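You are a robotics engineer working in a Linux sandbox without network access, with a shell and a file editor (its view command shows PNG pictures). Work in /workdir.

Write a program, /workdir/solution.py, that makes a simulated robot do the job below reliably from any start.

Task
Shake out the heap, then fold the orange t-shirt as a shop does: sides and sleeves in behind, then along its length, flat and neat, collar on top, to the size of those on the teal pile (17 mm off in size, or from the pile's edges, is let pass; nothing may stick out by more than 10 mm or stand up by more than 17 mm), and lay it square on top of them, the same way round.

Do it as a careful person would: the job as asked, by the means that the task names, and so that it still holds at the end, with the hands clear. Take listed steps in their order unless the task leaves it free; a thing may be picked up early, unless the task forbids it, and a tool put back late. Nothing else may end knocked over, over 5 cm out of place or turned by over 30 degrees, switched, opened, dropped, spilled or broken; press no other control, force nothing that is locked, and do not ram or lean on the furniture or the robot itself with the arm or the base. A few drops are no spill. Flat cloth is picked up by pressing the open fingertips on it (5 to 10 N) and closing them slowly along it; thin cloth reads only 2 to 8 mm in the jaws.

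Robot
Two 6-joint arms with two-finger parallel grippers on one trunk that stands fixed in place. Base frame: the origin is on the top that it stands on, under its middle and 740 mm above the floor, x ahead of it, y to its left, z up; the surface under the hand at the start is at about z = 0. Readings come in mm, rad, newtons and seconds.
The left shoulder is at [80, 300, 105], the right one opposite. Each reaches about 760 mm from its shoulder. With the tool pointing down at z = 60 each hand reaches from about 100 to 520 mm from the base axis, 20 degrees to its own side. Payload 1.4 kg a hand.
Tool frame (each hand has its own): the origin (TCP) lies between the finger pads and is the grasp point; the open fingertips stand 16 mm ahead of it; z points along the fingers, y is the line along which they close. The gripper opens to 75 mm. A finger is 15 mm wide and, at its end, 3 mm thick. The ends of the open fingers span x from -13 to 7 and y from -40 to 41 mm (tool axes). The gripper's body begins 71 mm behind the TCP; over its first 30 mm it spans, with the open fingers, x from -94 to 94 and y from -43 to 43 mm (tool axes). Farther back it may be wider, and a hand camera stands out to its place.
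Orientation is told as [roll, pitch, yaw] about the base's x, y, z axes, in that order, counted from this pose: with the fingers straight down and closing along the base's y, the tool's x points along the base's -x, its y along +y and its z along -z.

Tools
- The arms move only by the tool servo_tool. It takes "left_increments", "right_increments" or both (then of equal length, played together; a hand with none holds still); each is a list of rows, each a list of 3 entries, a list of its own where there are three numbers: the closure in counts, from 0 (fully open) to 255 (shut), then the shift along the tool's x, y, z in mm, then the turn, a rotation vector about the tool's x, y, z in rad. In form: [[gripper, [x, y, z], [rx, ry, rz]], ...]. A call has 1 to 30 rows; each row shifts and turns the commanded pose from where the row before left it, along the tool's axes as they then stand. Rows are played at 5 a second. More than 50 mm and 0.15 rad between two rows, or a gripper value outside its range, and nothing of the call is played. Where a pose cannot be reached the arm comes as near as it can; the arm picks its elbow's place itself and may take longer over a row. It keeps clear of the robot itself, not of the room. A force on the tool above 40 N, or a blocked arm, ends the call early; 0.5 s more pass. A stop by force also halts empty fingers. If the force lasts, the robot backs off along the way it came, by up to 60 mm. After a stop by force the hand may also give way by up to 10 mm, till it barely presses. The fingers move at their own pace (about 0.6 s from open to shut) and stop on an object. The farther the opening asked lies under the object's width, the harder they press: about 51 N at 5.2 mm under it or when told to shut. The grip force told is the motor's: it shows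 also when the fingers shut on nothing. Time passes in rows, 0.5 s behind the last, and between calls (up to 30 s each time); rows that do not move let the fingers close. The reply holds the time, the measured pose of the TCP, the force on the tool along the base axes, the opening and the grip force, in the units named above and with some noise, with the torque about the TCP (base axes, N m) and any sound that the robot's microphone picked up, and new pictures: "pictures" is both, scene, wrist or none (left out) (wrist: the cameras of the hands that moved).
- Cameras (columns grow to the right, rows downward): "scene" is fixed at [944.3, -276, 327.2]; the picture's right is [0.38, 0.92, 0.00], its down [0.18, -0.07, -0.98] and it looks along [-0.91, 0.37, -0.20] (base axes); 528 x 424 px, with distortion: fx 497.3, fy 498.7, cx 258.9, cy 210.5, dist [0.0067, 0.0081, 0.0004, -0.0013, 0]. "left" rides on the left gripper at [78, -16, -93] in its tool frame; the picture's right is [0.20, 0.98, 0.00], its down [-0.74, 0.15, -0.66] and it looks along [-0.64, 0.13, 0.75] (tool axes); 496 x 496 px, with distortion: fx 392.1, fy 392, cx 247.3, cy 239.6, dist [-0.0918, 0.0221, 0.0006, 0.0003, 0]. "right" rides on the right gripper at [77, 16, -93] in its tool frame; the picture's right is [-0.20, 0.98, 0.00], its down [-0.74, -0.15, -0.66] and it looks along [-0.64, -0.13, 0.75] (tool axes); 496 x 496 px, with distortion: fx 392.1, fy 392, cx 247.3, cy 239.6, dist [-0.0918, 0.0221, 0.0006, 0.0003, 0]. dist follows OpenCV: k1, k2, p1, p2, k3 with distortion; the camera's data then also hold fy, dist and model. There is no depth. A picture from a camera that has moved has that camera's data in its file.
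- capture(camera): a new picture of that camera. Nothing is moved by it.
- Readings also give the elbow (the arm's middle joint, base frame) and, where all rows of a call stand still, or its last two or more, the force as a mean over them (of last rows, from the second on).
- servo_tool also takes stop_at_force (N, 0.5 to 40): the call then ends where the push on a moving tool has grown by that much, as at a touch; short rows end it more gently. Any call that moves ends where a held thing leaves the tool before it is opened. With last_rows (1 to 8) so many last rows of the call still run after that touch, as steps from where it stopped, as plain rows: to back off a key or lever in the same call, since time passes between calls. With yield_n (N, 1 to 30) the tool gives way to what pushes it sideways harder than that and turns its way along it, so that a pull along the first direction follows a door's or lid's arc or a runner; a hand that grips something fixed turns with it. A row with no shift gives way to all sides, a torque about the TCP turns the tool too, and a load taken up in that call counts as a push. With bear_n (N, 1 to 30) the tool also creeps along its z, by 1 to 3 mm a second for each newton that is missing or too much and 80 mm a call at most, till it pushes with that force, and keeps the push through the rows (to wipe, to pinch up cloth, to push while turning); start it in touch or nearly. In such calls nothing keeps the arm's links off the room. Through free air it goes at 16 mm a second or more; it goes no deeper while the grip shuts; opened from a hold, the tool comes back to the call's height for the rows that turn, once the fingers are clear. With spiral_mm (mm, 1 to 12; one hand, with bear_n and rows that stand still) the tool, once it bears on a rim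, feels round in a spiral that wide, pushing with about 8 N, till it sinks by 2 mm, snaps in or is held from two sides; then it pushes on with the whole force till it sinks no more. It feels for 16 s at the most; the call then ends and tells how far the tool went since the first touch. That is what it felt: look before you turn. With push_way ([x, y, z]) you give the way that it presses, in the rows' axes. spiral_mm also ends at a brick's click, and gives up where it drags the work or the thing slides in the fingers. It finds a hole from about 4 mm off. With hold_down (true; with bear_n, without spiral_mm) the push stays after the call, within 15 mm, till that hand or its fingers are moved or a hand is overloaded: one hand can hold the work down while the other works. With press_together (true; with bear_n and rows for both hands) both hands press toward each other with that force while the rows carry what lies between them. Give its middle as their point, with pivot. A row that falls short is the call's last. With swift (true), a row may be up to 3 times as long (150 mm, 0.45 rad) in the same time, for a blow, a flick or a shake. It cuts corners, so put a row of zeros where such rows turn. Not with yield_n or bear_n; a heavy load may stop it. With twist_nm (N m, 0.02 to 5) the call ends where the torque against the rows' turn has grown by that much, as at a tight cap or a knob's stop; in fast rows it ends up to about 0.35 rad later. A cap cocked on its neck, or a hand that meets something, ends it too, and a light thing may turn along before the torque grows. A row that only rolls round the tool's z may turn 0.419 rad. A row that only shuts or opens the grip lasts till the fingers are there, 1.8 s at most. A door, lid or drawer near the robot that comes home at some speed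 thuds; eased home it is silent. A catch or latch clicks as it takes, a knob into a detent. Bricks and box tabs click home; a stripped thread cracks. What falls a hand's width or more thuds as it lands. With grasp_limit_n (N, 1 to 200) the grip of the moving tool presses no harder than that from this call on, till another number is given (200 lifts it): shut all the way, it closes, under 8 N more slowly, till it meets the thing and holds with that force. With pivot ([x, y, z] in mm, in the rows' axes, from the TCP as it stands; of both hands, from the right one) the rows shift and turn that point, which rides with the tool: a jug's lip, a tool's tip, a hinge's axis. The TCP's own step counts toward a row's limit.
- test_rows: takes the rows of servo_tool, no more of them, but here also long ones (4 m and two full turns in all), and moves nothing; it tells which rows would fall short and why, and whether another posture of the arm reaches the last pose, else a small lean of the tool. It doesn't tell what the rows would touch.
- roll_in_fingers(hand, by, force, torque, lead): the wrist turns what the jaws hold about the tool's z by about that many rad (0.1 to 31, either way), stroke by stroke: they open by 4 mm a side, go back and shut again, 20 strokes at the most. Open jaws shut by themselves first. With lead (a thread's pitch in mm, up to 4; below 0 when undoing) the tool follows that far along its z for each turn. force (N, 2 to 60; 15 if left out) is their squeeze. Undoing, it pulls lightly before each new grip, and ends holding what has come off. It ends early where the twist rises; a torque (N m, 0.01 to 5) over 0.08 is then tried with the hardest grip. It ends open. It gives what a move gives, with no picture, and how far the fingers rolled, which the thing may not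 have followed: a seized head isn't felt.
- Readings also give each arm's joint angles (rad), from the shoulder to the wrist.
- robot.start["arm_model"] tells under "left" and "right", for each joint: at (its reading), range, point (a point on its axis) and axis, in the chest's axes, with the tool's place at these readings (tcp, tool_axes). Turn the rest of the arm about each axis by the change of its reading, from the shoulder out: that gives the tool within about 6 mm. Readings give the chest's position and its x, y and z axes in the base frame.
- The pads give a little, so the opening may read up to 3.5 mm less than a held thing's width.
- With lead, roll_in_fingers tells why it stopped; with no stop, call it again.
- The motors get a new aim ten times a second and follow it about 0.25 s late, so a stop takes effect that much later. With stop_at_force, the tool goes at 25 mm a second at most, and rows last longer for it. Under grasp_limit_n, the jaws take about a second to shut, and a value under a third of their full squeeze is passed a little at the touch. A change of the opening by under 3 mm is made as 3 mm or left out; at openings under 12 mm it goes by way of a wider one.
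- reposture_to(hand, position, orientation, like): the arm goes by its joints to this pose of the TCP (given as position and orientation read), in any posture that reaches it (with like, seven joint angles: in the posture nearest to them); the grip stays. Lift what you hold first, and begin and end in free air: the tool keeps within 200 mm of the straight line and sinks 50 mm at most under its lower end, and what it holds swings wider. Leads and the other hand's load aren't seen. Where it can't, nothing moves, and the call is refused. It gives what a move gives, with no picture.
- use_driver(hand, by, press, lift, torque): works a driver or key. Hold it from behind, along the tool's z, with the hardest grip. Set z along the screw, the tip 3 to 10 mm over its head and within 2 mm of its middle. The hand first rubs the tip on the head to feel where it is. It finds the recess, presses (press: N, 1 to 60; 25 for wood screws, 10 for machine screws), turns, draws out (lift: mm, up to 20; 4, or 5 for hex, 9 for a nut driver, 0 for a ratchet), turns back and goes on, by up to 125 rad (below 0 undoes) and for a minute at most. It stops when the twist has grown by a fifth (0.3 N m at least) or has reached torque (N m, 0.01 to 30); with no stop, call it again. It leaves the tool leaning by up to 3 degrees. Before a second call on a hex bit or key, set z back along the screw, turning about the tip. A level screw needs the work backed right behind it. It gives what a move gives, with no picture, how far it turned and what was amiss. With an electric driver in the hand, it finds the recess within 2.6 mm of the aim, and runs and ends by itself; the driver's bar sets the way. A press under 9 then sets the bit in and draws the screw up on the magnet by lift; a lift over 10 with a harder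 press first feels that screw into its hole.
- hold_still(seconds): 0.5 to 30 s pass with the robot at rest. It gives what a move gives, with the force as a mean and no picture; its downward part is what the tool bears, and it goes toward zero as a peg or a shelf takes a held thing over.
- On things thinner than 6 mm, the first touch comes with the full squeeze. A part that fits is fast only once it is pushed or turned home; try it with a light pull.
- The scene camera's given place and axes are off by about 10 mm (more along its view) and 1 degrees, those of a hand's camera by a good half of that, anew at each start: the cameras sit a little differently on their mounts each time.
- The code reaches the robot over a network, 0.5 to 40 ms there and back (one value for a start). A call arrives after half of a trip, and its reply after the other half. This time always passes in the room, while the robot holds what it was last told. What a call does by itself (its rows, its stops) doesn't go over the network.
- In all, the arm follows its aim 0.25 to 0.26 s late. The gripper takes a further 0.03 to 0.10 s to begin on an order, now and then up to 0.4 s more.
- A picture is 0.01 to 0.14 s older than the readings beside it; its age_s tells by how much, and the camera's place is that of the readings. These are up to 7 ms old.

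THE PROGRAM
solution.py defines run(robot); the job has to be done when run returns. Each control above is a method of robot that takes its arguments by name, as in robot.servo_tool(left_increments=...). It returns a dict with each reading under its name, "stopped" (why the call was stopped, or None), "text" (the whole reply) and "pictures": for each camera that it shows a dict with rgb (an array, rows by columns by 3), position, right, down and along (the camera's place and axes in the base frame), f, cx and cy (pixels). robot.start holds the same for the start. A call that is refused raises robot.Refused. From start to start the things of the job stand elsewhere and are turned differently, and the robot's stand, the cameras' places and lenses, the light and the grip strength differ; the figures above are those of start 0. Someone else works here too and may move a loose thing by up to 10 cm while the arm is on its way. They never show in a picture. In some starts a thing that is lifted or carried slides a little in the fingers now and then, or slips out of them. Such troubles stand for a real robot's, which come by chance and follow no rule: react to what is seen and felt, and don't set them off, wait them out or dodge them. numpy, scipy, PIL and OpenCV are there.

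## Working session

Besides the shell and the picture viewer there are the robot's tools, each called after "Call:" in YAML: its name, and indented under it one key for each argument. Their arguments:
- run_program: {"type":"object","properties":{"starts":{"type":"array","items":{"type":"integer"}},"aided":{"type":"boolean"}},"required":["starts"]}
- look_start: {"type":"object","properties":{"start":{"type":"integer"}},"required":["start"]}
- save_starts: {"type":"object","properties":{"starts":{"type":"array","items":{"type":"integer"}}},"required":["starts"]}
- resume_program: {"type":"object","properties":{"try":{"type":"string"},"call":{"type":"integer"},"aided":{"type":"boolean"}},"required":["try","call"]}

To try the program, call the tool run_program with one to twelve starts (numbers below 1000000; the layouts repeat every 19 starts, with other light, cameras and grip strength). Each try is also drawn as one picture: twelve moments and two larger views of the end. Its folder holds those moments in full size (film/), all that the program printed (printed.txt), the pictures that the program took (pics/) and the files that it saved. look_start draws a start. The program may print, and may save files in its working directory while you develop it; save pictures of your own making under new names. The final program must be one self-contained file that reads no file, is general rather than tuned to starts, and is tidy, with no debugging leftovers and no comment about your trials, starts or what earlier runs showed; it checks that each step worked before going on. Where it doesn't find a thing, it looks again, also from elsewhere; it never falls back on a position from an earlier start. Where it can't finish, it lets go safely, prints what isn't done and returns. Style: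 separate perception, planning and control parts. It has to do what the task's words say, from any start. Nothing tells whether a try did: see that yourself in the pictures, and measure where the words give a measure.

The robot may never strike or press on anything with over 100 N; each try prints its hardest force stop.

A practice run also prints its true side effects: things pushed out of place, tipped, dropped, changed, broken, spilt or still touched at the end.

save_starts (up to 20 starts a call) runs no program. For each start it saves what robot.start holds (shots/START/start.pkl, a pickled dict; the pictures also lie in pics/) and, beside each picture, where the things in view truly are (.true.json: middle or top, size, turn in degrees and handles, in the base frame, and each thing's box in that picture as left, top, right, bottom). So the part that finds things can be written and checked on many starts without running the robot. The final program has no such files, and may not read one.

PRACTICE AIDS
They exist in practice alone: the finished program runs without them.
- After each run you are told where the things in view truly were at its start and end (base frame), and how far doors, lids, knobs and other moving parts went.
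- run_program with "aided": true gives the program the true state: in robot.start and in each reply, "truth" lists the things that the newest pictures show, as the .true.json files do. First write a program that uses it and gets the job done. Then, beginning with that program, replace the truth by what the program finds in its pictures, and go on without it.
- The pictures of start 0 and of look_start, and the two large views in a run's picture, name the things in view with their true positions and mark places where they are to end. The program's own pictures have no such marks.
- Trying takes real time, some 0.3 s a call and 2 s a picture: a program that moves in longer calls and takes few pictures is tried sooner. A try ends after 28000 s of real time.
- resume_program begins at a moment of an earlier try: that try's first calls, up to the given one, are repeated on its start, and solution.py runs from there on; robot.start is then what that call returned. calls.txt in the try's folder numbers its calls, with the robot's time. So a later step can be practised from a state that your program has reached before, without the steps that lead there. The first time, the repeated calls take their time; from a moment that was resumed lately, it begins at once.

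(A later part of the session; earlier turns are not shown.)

View /workdir/tmp.png

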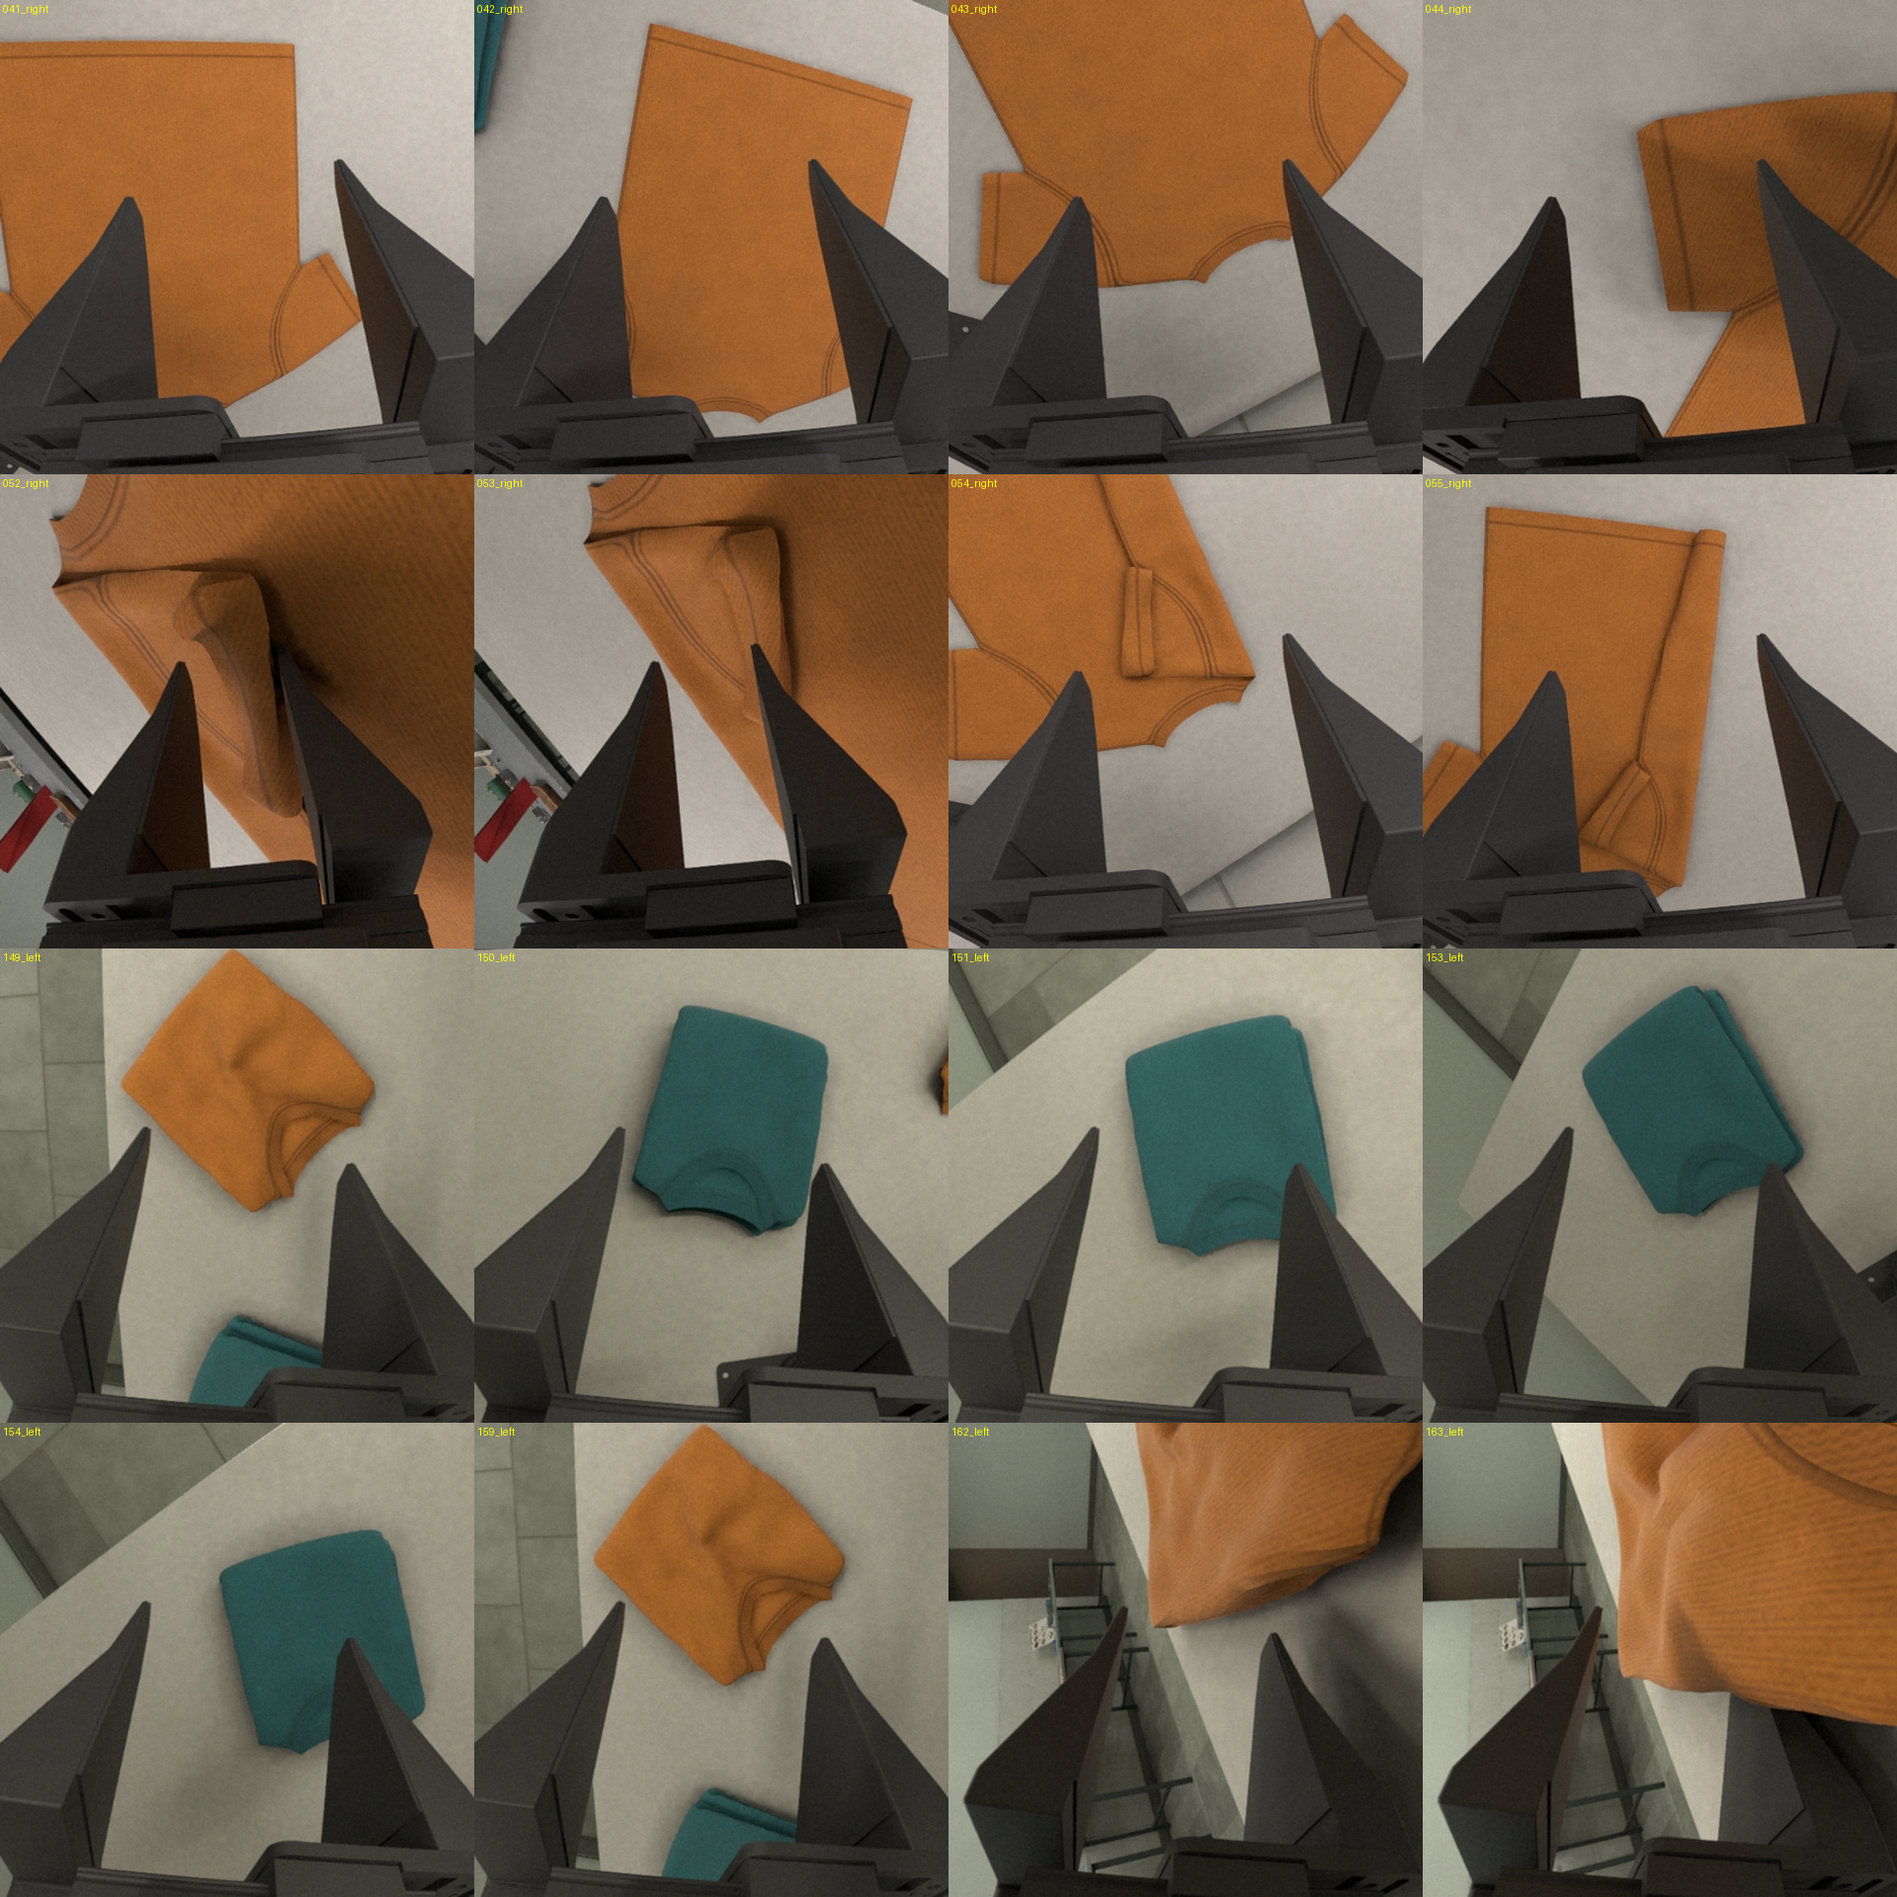

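```bash
cd /workdir && wc -l src/*.py && cat src/a_head.py src/b_percept.py
```

```text
   189 src/a_head.py
   192 src/b2_plan.py
   240 src/b3_moves.py
   110 src/b4_room.py
   397 src/b_percept.py
   222 src/c_control.py
   156 src/e_skills.py
   287 src/f_job.py
   143 src/x_dev.py
  1936 total
"""Fold the orange t-shirt as a shop does and lay it on the teal pile."""
import itertools
from dataclasses import dataclass, replace

import cv2
import numpy as np
from scipy.spatial.transform import Rotation

HANDS = ("left", "right")
UP = np.array([0.0, 0.0, 1.0])
TOOL_DOWN = np.diag([-1.0, 1.0, -1.0])
TIP = np.array([0.0, 0.0, 16.0])        # the point between the fingertips, tool axes
FULL_OPEN = 75.0


class Trouble(Exception):
    """A step that could not be done."""


# ---------------------------------------------------------------- geometry

def cross(a, b):
    return np.stack([a[..., 1] * b[..., 2] - a[..., 2] * b[..., 1],
                     a[..., 2] * b[..., 0] - a[..., 0] * b[..., 2],
                     a[..., 0] * b[..., 1] - a[..., 1] * b[..., 0]], -1)


def turn(vector):
    """Rotation matrix of a rotation vector."""
    return cv2.Rodrigues(np.asarray(vector, float))[0]


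def turn_between(first, second):
    """Rotation vector, in the outer frame, that takes one orientation to another."""
    return Rotation.from_matrix(second @ first.T).as_rotvec()


def unit(vector):
    return np.asarray(vector, float) / np.linalg.norm(vector)


def heading(angle):
    return np.array([np.cos(angle), np.sin(angle)])


def bearing(vector):
    return float(np.arctan2(vector[1], vector[0]))


def wrap(angle):
    return (angle + np.pi) % (2 * np.pi) - np.pi


def lifted(point, z):
    return np.array([point[0], point[1], z], float)


@dataclass
class Frame:
    """A frame on the table. For a shirt, u runs from the collar to the hem and v across."""
    origin: np.ndarray
    angle: float

    @property
    def axes(self):
        return np.array([heading(self.angle), heading(self.angle + np.pi / 2)])

    def world(self, uv):
        return np.asarray(uv, float) @ self.axes + self.origin

    def local(self, xy):
        return (np.asarray(xy, float)[..., :2] - self.origin) @ self.axes.T

    def at(self, uv, angle=0.0):
        """The frame that lies at this place of this one, turned by an angle."""
        return Frame(self.world(uv), self.angle + angle)

    def toward(self, other, steps):
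        """Even steps from this frame to another, both included."""
        ends = (np.r_[frame.origin, frame.angle] for frame in (self, other))
        return [Frame(row[:2], row[2]) for row in np.linspace(*ends, steps + 1)]


@dataclass
class Piece:
    """Folded cloth: a rectangle about the origin of its frame, with the collar toward -u."""
    frame: Frame
    length: float
    width: float

    @property
    def outline(self):
        return np.array([[1, 1], [-1, 1], [-1, -1], [1, -1]]) * [self.length, self.width] / 2

    @property
    def collar(self):
        return self.frame.at([-self.length / 2, 0])


def nearest_edge(points, polygon):
    """For each point: distance outside the nearest edge's line, its normal, and the plain distance."""
    along = np.roll(polygon, -1, 0) - polygon
    offset = points[:, None] - polygon
    share = np.clip((offset * along).sum(2) / (along * along).sum(1), 0, 1)
    offset = offset - share[..., None] * along
    distance = np.linalg.norm(offset, axis=2)
    row, edge = np.arange(len(points)), distance.argmin(1)
    normal = np.c_[along[edge, 1], -along[edge, 0]]
    normal /= np.linalg.norm(normal, axis=1)[:, None]
    return (offset[row, edge] * normal).sum(1), normal, distance[row, edge]


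class Arm:
    """Kinematics of one arm, as its motors read it and as it truly stands.

    The errors are: joint offsets (6), the camera's shift and turn on its mount (6),
    the foot's shift (3) and tilt (2), and the gains of the first four joints (4).
    """
    JOINTS = [0, 1, 3, 4, 5, 6]
    SPREAD = np.r_[0.015, 0.015, 0.02, 0.05, 0.04, 0.06, 4, 4, 7, [0.012] * 3, [25] * 3, [0.005] * 2, [0.005] * 4]
    USUAL = np.r_[0, 0.006, -0.003, np.zeros(11), 3, 0, -0.013, 0, 0.0065, 0.0054, 0]
    FLEX = np.array([0, 0.0010, 0.0025, 0.0035, 0.005, 0.007])     # rad for each N m of weight
    PLAY = 0.004                                                   # rad
    MASSES = np.array([1.2, 1.0, 1.3])
    STIFFNESS = np.array([80.0, 80, 80, 10, 10, 10])               # N m for each rad
    REACH = 781.0                                                  # of the fingertips, from the foot

    def __init__(self, model, chest):
        self.home = np.array(model["at"])[self.JOINTS]
        self.limits = np.array(model["range"])[self.JOINTS]
        self.limits[1, 0] = -0.7            # the elbow stays off what is behind the robot
        self.limits[2, 0] = 0.45            # a straight arm follows its aim badly
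        self.points = np.array(model["point"])[self.JOINTS] + chest
        self.axes = np.array([unit(model["axis"][j]) for j in self.JOINTS])
        self.tcp = np.array(model["tcp"]) + chest
        self.tool = Rotation.from_matrix(np.array(model["tool_axes"]).T).as_matrix()
        self.foot = self.points[0, :2]
        self.errors = self.USUAL

    def chain(self, q):
        """TCP, tool axes, joint points and joint axes by the motors' readings."""
        rotation, shift, points, axes = np.eye(3), np.zeros(3), [], []
        for point, axis, angle in zip(self.points, self.axes, q - self.home):
            points.append(rotation @ point + shift)
            axes.append(rotation @ axis)
            rotation = rotation @ turn(axis * angle)
            shift = points[-1] - rotation @ point
        return rotation @ self.tcp + shift, rotation @ self.tool, np.array(points), np.array(axes)

    def posture(self, q, chain=None):
        """All that the errors' effect depends on at these readings."""
        tcp, _, points, axes = chain or self.chain(q)
        centres = np.array([points[1] + points[2], points[2] + points[3], points[4] + tcp]) / 2
        borne = np.arange(6)[:, None] <= np.array([1, 2, 5])
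        lever = (cross(centres - points[:, None], -0.0098 * UP) * axes[:, None]).sum(2)
        return q, points, axes, (lever * borne) @ self.MASSES

    def correction(self, posture, errors=None):
        """Rotation and shift that take the hand from where it is read to where it is."""
        errors = self.errors if errors is None else errors
        q, points, axes, torque = posture
        slip = errors[:6] + self.FLEX * torque + np.r_[errors[17:21], 0, 0] * (q - self.home)
        rotation = turn([errors[15], errors[16], 0])
        shift = points[0] - rotation @ points[0] + errors[12:15]
        for point, axis, angle in zip(points, axes, slip):
            fixed = rotation @ point + shift
            rotation = rotation @ turn(axis * angle)
            shift = fixed - rotation @ point
        return rotation, shift

    def true_pose(self, q):
        """Where the fingertips are, and the tool's axes."""
        tcp, tool, _, _ = chain = self.chain(q)
        rotation, shift = self.correction(self.posture(q, chain))
        return rotation @ (tcp + tool @ TIP) + shift, rotation @ tool

    def pressing(self, q, newtons):
        """Readings to ask for so that the soft joints, held at q, push the fingertips down with this force."""
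        tcp, tool, points, axes = self.chain(q)
        return q + cross(axes, tcp + tool @ TIP - points) @ (-newtons * UP) / 1000 / self.STIFFNESS

    def overreach(self, point):
        """The part of the way from the foot to this point that lies beyond the arm's reach."""
        way = point[:2] - self.foot - self.errors[12:14]
        return way * max(0.0, 1 - self.REACH / np.linalg.norm(way))

    def seed(self, tip, roll):
        """Readings from which the solver finds the usual posture for this place."""
        return np.array([bearing(tip[:2] - self.foot) * self.axes[0, 2], 0.3, 1.7, 0.9, 1.57, np.clip(roll, -3, 3)])
# ---------------------------------------------------------------- perception

# Half of the garment's pattern in its own frame, from the hem's corner to the back of the neck.
PATTERN = np.array([[434.5, 166.5], [168, 166.5], [186, 204], [97, 261], [84, 252],
                    [33, 162], [-5, 67.5], [-16.5, 54.5], [-5.5, 33]])
FOLDED_HALF = np.vstack([[[434.5, 90], [4, 90]], PATTERN[-3:]])
CLOTH_Z, PILE_TOP = 3.0, 42.0
SEEN_TIPS = np.array([[3.5, -40.5, 18.0], [3.5, 40.5, 18.0]])    # the open tips' corners, tool axes
HIDDEN, TABLE, ORANGE, TEAL = range(4)


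def shirt_outline(folded=()):
    """The shirt's outline with these of its sides (1 toward +v, -1 toward -v) folded in."""
    plus, minus = (FOLDED_HALF if side in folded else PATTERN for side in (1, -1))
    return np.vstack([plus, [[0, 0]], minus[::-1] * [1, -1]])


OUTLINE = shirt_outline()


def grown(mask, pixels):
    return cv2.dilate(mask.astype(np.uint8), np.ones((2 * pixels + 1,) * 2, np.uint8)) > 0


def cleaned(mask, pixels):
    return cv2.morphologyEx(mask.astype(np.uint8), cv2.MORPH_OPEN, np.ones((pixels, pixels), np.uint8)) > 0


def largest_patch(mask):
    """The largest patch of a mask, its holes filled."""
    contours, _ = cv2.findContours(np.uint8(cleaned(mask, 3)), cv2.RETR_EXTERNAL, cv2.CHAIN_APPROX_NONE)
    patch = np.zeros(mask.shape, np.uint8)
    if contours:
        cv2.drawContours(patch, [max(contours, key=cv2.contourArea)], -1, 1, -1)
    return patch > 0


def classify(rgb):
    """Label each pixel by its colour; the robot's dark parts hide what lies behind them."""
    image = cv2.GaussianBlur(rgb.astype(np.float32), (0, 0), 0.8)
    red, green, blue = np.moveaxis(image, 2, 0)
    total = image.sum(2) + 15
    orange = cleaned(((red - blue) / total > 0.24) & (red > 55), 3)
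    teal = cleaned((np.minimum(green, blue + 6) - red) / total > 0.12, 3)
    dark = cleaned((image.max(2) < 75) & ~orange & ~teal, 5)
    labels = np.full(red.shape, TABLE, np.uint8)
    labels[dark] = HIDDEN
    labels[teal] = TEAL
    labels[orange] = ORANGE
    return labels


class View:
    """One picture, and the way between its pixels and the room."""

    def __init__(self, picture, arm=None, q=None):
        self.rgb, self.arm = picture["rgb"], arm
        self.lens = np.array([[picture["f"], 0, picture["cx"]], [0, picture["fy"], picture["cy"]], [0, 0, 1]])
        self.distortion = np.array(picture["dist"], float)
        axes = np.c_[picture["right"], picture["down"], picture["along"]]
        self.given = np.array(picture["position"], float), Rotation.from_matrix(axes).as_matrix()
        self.posture = arm.posture(q) if arm else None
        self.labels = classify(self.rgb)

    def on_mount(self, errors):
        place, axes = self.given
        return place + axes @ errors[6:9], axes @ turn(errors[9:12])

    def camera(self, errors=None):
        """The camera's place and axes, with the arm's errors taken out."""
        if self.arm is None:
            return self.given
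        errors = self.arm.errors if errors is None else errors
        rotation, shift = self.arm.correction(self.posture, errors)
        place, axes = self.on_mount(errors)
        return rotation @ place + shift, rotation @ axes

    def rays(self, pixels):
        flat = cv2.undistortPoints(np.float64(pixels).reshape(-1, 1, 2), self.lens, self.distortion)
        return np.c_[flat.reshape(-1, 2), np.ones(len(pixels))]

    def ground(self, pixels, z):
        place, axes = self.camera()
        rays = self.rays(pixels) @ axes.T
        return place[:2] + rays[:, :2] * (z - place[2]) / np.minimum(rays[:, 2:], -0.02)

    def pixels(self, points):
        """Where points of the room show; those out of the lens's field fall far outside."""
        place, axes = self.camera()
        local = (points - place) @ axes
        flat = local[..., :2] / np.maximum(local[..., 2:], 1.0)
        square = np.minimum((flat * flat).sum(-1, keepdims=True), 1.5)
        flat = flat * (1 + self.distortion[0] * square + self.distortion[1] * square * square)
        flat[local[..., 2] < 1] = -9
        return np.float32(np.clip(flat, -9, 9) * self.lens[[0, 1], [0, 1]] + self.lens[:2, 2])

    def sample(self, image, points, smooth=False):
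        return cv2.remap(image, self.pixels(points), None, cv2.INTER_LINEAR if smooth else cv2.INTER_NEAREST)

    def hide_links(self, joints, radius=60.0):
        """Blank what a chain of links may cover, but for cloth that plainly shows there."""
        place, axes = self.camera()
        points = np.vstack([np.linspace(a, b, 12) for a, b in zip(joints, joints[1:])])
        cover = np.zeros_like(self.labels)
        for pixel, depth in zip(self.pixels(points), (points - place) @ axes[:, 2]):
            if depth > 40:
                cv2.circle(cover, (int(pixel[0]), int(pixel[1])), int(self.lens[0, 0] * radius / depth), 1, -1)
        self.labels[(cover > 0) & (self.labels == TABLE)] = HIDDEN

    def outline(self, label, step=4, beside=(TABLE,)):
        """Pixels on the edge of a thing, where only the given things lie beside it."""
        unsure = grown(~np.isin(self.labels, (label, *beside)), 6)
        unsure[:3] = unsure[-3:] = unsure[:, :3] = unsure[:, -3:] = True
        contours, _ = cv2.findContours(np.uint8(self.labels == label), cv2.RETR_EXTERNAL, cv2.CHAIN_APPROX_NONE)
        pixels = np.vstack([np.zeros((0, 2), int)] + [c[::step, 0] for c in contours if cv2.contourArea(c) > 600])
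        return pixels[~unsure[pixels[:, 1], pixels[:, 0]]]


def find_fingers(views):
    """The open gripper's mask in a hand's pictures: it is dark in all of them. Also its two tips."""
    bright = np.percentile([cv2.GaussianBlur(v.rgb, (0, 0), 1).max(2) for v in views], 85, axis=0)
    count, parts, stats, _ = cv2.connectedComponentsWithStats(np.uint8(bright < 0.6 * np.median(bright[:130])))
    low = stats[:, cv2.CC_STAT_TOP] + stats[:, cv2.CC_STAT_HEIGHT] > 0.85 * len(bright)
    mask = np.isin(parts, [k for k in range(1, count) if low[k] and stats[k, cv2.CC_STAT_AREA] > 3000])
    tips = []
    for first, last in ((60, 250), (280, 440)):
        rows, columns = np.nonzero(mask[:, first:last])
        if len(rows) == 0:
            return mask, None
        tips.append([first + columns[rows <= rows.min() + 3].mean(), rows.min()])
    return mask, np.array(tips)


class TopView:
    """The table seen from above, put together from several views for a plane at height z."""

    def __init__(self, views, frame, u_range, v_range, z, cell=2.0):
        self.frame, self.cell = frame, cell
        self.u, self.v = np.arange(*u_range, cell), np.arange(*v_range, cell)
        self.uv = np.stack(np.meshgrid(self.u, self.v, indexing="ij"), -1)
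        points = np.dstack([frame.world(self.uv), np.full(self.uv.shape[:2], z)])
        votes = np.zeros((4, *self.uv.shape[:2]))
        colour = np.zeros(points.shape)
        for view in views:
            labels = view.sample(view.labels, points)
            ray = points - view.camera()[0]
            weight = (labels != HIDDEN) * (ray[..., 2] ** 2 / (ray * ray).sum(2)) ** 8
            colour += weight[..., None] * view.sample(view.rgb, points, smooth=True)
            for label in (TABLE, ORANGE, TEAL):
                votes[label] += weight * (labels == label)
        self.labels = votes.argmax(0)
        self.rgb = np.uint8(colour / np.maximum(votes.sum(0), 1e-30)[..., None])

    def blob(self, label):
        return largest_patch(self.labels == label)


def footprint(views, frame, label, heights, reach=(200, 180), cell=1.5):
    """The points of the frame that a thing covers: at one of these heights, no view sees past it there."""
    uv = np.stack(np.meshgrid(*(np.arange(-half, half, cell) for half in reach), indexing="ij"), -1)
    covered = np.zeros(uv.shape[:2], bool)
    for z in heights:
        points = np.dstack([frame.world(uv), np.full(covered.shape, z)])
        labels = np.array([view.sample(view.labels, points) for view in views])
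        covered |= (labels == label).any(0) & ((labels == label) | (labels == HIDDEN)).all(0)
    return uv[largest_patch(covered)]


def height_map(views, frame, heights, reach=(125, 105), cell=1.5):
    """Points on the orange cloth's top, as (u, v, z): at each, the height at which the views' grain agrees best."""
    def blurred(image, pixels):
        return cv2.GaussianBlur(image, (0, 0), pixels)

    uv = np.stack(np.meshgrid(*(np.arange(-half, half, cell) for half in reach), indexing="ij"), -1)
    masks, grains, scores = [np.float32(view.labels == ORANGE) for view in views], [], []
    for view, mask in zip(views, masks):
        shade = np.log(view.rgb[..., :2].sum(2, dtype=np.float32) + 10) * mask
        fine, coarse = (blurred(shade, pixels) / (blurred(mask, pixels) + 1e-6) for pixels in (0.9, 5))
        grains.append(fine - coarse)
    for z in heights:
        points = np.dstack([frame.world(uv), np.full(uv.shape[:2], z)])
        samples = [(view.sample(grain, points, smooth=True), view.sample(mask, points))
                   for view, grain, mask in zip(views, grains, masks)]
        score, weight = 0.0, 0.3
        for (first, in_first), (second, in_second) in itertools.combinations(samples, 2):
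            both, joint, one, two = (blurred(in_first * in_second * image, 7 / cell)
                                     for image in (1, first * second, first * first, second * second))
            score, weight = score + both * joint / np.sqrt(one * two + 1e-12), weight + both
        scores.append(score / weight)
    sure = cleaned(np.max(scores, 0) > 0.35, 5)
    return np.dstack([uv, cv2.medianBlur(np.float32(heights[np.argmax(scores, 0)]), 5)])[sure]


def peaks(points, lowest, apart):
    """The highest of the points, each so far from those before it, down to this height."""
    found = []
    while len(points) and points[:, 2].max() > lowest:
        found.append(points[points[:, 2].argmax()])
        points = points[np.linalg.norm(points[:, :2] - found[-1][:2], axis=1) > apart]
    return np.reshape(found, (-1, 3))


def whole_table(views, z):
    return TopView(views, Frame(np.zeros(2), 0.0), (-50, 900), (-850, 850), z, cell=5.0)


def match_outline(top, outline, angles):
    """The frame in which an outline best covers the orange; the share of the orange that agrees, and of the outline."""
    blob = top.blob(ORANGE)
    if blob.sum() * top.cell ** 2 < 10000:
        return None, 0.0, 0.0
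    score = np.float32(blob) - np.float32((top.labels != HIDDEN) & ~blob)
    half = int(330 / top.cell)
    score = np.pad(score, half)
    middle, best = (outline.min(0) + outline.max(0)) / 2, (-np.inf, None, 0)
    for angle in angles:
        shape, turned = np.zeros((2 * half + 1,) * 2, np.float32), Frame(np.zeros(2), angle)
        corners = turned.world(outline - middle) / top.cell + half
        cv2.fillPoly(shape, [np.int32(np.round(corners[:, ::-1]))], 1.0)
        _, value, _, (column, row) = cv2.minMaxLoc(cv2.matchTemplate(score, shape, cv2.TM_CCORR))
        if value > best[0]:
            best = value, Frame(top.frame.world(top.uv[row, column]) - turned.world(middle), angle), shape.sum()
    return best[1], best[0] / blob.sum(), best[0] / best[2]


def slopes(function, values, indices=None):
    """Jacobian by small steps."""
    base = function(values)
    result = np.zeros((len(base), len(values)))
    for k in range(len(values)) if indices is None else indices:
        result[:, k] = (function(values + 1e-5 * (np.arange(len(values)) == k)) - base) / 1e-5
    return base, result


def calibrate(arms, views, tips, shirt):
    """Fit both arms' errors and the shirt's frame so that all views show the flat shirt's pattern.

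    The fingertips in the pictures tie each camera to its hand, and the hands are true at their
    start pose. In each view the joints may stand a little off, by their play.
    Returns the shirt's frame and the median misfit in mm.
    """
    edges = [(hand, view, view.outline(ORANGE)) for hand in HANDS for view in views if view.arm is arms[hand]]
    edges = [(hand, view, view.rays(pixels)) for hand, view, pixels in edges if len(pixels) > 10]
    size, plays = len(Arm.SPREAD), slice(2 * len(Arm.SPREAD), -3)
    span = {hand: slice(k * size, (k + 1) * size) for k, hand in enumerate(HANDS)}
    spread = np.r_[Arm.SPREAD, Arm.SPREAD, np.zeros(6 * len(edges)), 100, 100, 1]
    state = usual = np.r_[Arm.USUAL, Arm.USUAL, np.zeros(6 * len(edges)), shirt.origin, shirt.angle]
    misfit = [np.array([np.inf])]
    for round_ in range(14 if edges else 0):
        play = state[plays].reshape(-1, 6)
        spread[plays] = np.repeat(np.sqrt(Arm.PLAY ** 2 + 0.5 * (play ** 2).mean(1)), 6)
        normal, gradient = np.diag(spread ** -2.0), (state - usual) / spread ** 2
        shirt, misfit = Frame(state[-3:-1], state[-1]), []

        def add(hand, residual, by_errors, weight=1.0, by_shirt=0.0, view_number=None):
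            jacobian = np.zeros((len(residual), len(state)))
            jacobian[:, span[hand]], jacobian[:, -3:] = by_errors, by_shirt
            if view_number is not None:
                jacobian[:, plays][:, 6 * view_number:][:, :6] = by_errors[:, :6]
            normal[:] += (jacobian.T * weight) @ jacobian
            gradient[:] += jacobian.T @ (weight * residual)

        for number, (hand, view, rays) in enumerate(edges):
            errors = state[span[hand]] + np.r_[play[number], np.zeros(size - 6)]
            place, axes = view.camera(errors)

            def twist(other_errors):
                moved, turned = view.camera(other_errors)
                return np.r_[(turned @ axes.T)[[2, 0, 1], [1, 2, 0]], moved]

            rays = rays @ axes.T
            depth = (CLOTH_Z - place[2]) / np.minimum(rays[:, 2], -0.05)
            reach = rays * depth[:, None]
            uv = shirt.local(reach + place)
            residual, outward, distance = nearest_edge(uv, OUTLINE)
            across = outward @ shirt.axes
            pull = np.c_[across, -(across * rays[:, :2]).sum(1) / np.minimum(rays[:, 2], -0.05)]
            noise = np.hypot(0.7, depth / view.lens[0, 0] * np.linalg.norm(pull, axis=1))
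            weight = min(1, 25 / len(rays)) / (noise ** 2 + (distance / max(1.5, 20 * 0.6 ** round_)) ** 2)
            add(hand, residual, np.c_[cross(reach, pull), pull] @ slopes(twist, errors)[1], weight,
                np.c_[-across, outward[:, 0] * uv[:, 1] - outward[:, 1] * uv[:, 0]], number)
            misfit.append(distance)
        for hand, arm in arms.items():
            view = next(v for v in views if v.arm is arm)
            tcp, tool, _, _ = arm.chain(view.posture[0])

            def tip_misfit(errors):
                place, axes = view.on_mount(errors)
                local = (SEEN_TIPS @ tool.T + tcp - place) @ axes
                return (local / local[:, 2:] - view.rays(tips[hand]))[:, :2].ravel() * view.lens[0, 0] / 2

            def start_misfit(errors):
                rotation, shift = arm.correction(arm.posture(arm.home), errors)
                return (rotation @ arm.tcp + shift - arm.tcp) / 2

            add(hand, *slopes(start_misfit, state[span[hand]]))
            if tips[hand] is not None:
                add(hand, *slopes(tip_misfit, state[span[hand]], range(6, 12)))
        state = state - np.linalg.solve(normal, gradient)
    for hand in HANDS:
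        arms[hand].errors = state[span[hand]]
    return Frame(state[-3:-1], state[-1]), float(np.median(np.concatenate(misfit)))


def find_part(views, frame, anchor, radius, search, swing, z=CLOTH_Z, cell=2.0):
    """The frame in which the pattern round the anchor fits what shows near there, and the share that agrees."""
    around = Frame(frame.world(anchor), frame.angle)
    half, wide = int(radius / cell), int(search / cell)
    span = (-(half + wide) * cell, (half + wide + 0.5) * cell)
    top = TopView(views, around, span, span, z, cell)
    seen = np.float32(top.labels == ORANGE) - np.float32(np.isin(top.labels, (TABLE, TEAL)))
    offsets = top.uv[wide:-wide, wide:-wide]
    away = np.linalg.norm(top.uv[half:-half, half:-half], axis=2) / search
    best = -np.inf, frame, 0.0
    for angle in np.linspace(-swing, swing, 2 * int(swing / 0.04) + 1):
        corners = Frame(np.zeros(2), angle).world(OUTLINE - anchor) / cell + half
        inside = np.zeros(offsets.shape[:2], np.uint8)
        cv2.fillPoly(inside, [np.int32(np.round(corners[:, ::-1] * 16))], 1, shift=4)
        depth = cell * (cv2.distanceTransform(inside, cv2.DIST_L2, 3) + cv2.distanceTransform(1 - inside, cv2.DIST_L2, 3))
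        shape = np.float32((2.0 * inside - 1) * np.exp(-depth / 12) * (np.linalg.norm(offsets, axis=2) < radius))
        agree = cv2.matchTemplate(seen, shape, cv2.TM_CCORR)
        known = cv2.matchTemplate(np.abs(seen), np.abs(shape), cv2.TM_CCORR)
        score = (agree / np.abs(shape).sum() - 4 * (known - agree) / np.abs(shape).sum()
                 - 0.04 * away ** 2 - 0.02 * (angle / swing) ** 2)
        row, column = np.unravel_index(score.argmax(), score.shape)
        if score[row, column] > best[0]:
            turned = Frame(np.zeros(2), frame.angle + angle)
            place = around.world(top.uv[row + half, column + half]) - turned.world(anchor)
            best = score[row, column], Frame(place, turned.angle), agree[row, column] / np.abs(shape).sum()
    return best[1:]


def edge_points(views, z, label=ORANGE):
    """Where a thing's outline lies in the room, if it is at height z."""
    outlines = [(view, view.outline(label, 3)) for view in views]
    return np.vstack([np.zeros((0, 2))] + [view.ground(pixels, z) for view, pixels in outlines if len(pixels)])


def refit(views, frame, folded=()):
    """Fit the shirt's frame closely to its outline; the folded sides, which lie less exactly, count little."""
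    points, outline = edge_points(views, CLOTH_Z), shirt_outline(folded)
    for scale in (20, 12, 8, 5, 3, 2, 2):
        uv = frame.local(points)
        residual, outward, distance = nearest_edge(uv, outline)
        loose = (np.abs(uv[:, 1]) > 58) & np.isin(np.sign(uv[:, 1]), folded)
        weight = np.where(loose, 0.03 / (1 + (distance / 15) ** 2) ** 2, 1 / (1 + (distance / scale) ** 2) ** 2)
        slope = np.c_[outward, outward[:, 1] * uv[:, 0] - outward[:, 0] * uv[:, 1]]
        step = np.linalg.solve((slope.T * weight) @ slope + np.diag([1, 1, 1e4]), slope.T @ (weight * residual))
        frame = frame.at(step[:2], step[2])
    return frame


def cloth_points(views, frame, z):
    """The points about a frame that the orange cloth covers, if its edges are at height z."""
    top = TopView(views, frame, (-300, 520), (-300, 300), z)
    return frame.world(top.uv[top.blob(ORANGE)])


def side_edges(points, frame, stations):
    """How far the points reach toward -v and +v at each of these values of u."""
    uv = frame.local(points)
    cuts = [uv[np.abs(uv[:, 0] - u) < 5, 1] for u in stations]
    return np.array([[cut.min(), cut.max()] if len(cut) else [0.0, 0.0] for cut in cuts])


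def fit_piece(points, angle):
    """The rectangle, at about this angle, whose sides follow those of the points and whose ends bound them."""
    frame = Frame(points.mean(0), angle)
    for _ in range(3):
        first, last = np.percentile(frame.local(points)[:, 0], [0.1, 99.5])
        stations = first + (last - first) * np.linspace(0.14, 0.88, 15)
        edges = side_edges(points, frame, stations)
        slope, offset = np.polyfit(stations - (first + last) / 2, edges.mean(1), 1)
        frame = frame.at([(first + last) / 2, offset], np.arctan(slope))
    return Piece(frame, last - first, float(np.median(edges[:, 1] - edges[:, 0])))


def rough_pile(views):
    """Where the teal pile about lies, with its long axis; which end has the collars is left open."""
    top = whole_table(views, PILE_TOP - 10)
    points = np.float32(top.uv[top.blob(TEAL)])
    if len(points) * top.cell ** 2 < 10000:
        return None
    centre, size, degrees = cv2.minAreaRect(points)
    return Frame(np.array(centre), np.radians(degrees + 90 * (size[1] > size[0])))


def fit_pile(views, frame):
    """The pile's top shirt, from views over its corners. Its collar end is hollow between the neck's points."""
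    points = frame.world(footprint(views, frame, TEAL, np.arange(PILE_TOP - 14, PILE_TOP, 4)))
    if len(points) < 5000:
        return None
    pile = min((fit_piece(points, frame.angle + angle) for angle in (0, np.pi / 2)), key=lambda piece: piece.width)
    uv = pile.frame.local(points)
    middle, flanks = uv[np.abs(uv[:, 1]) < 20, 0], uv[np.abs(np.abs(uv[:, 1]) - 52) < 12, 0]
    collar_ahead = flanks.max() - middle.max() > middle.min() - flanks.min()
    return replace(pile, frame=Frame(pile.frame.origin, wrap(pile.frame.angle + np.pi * collar_ahead)))
```

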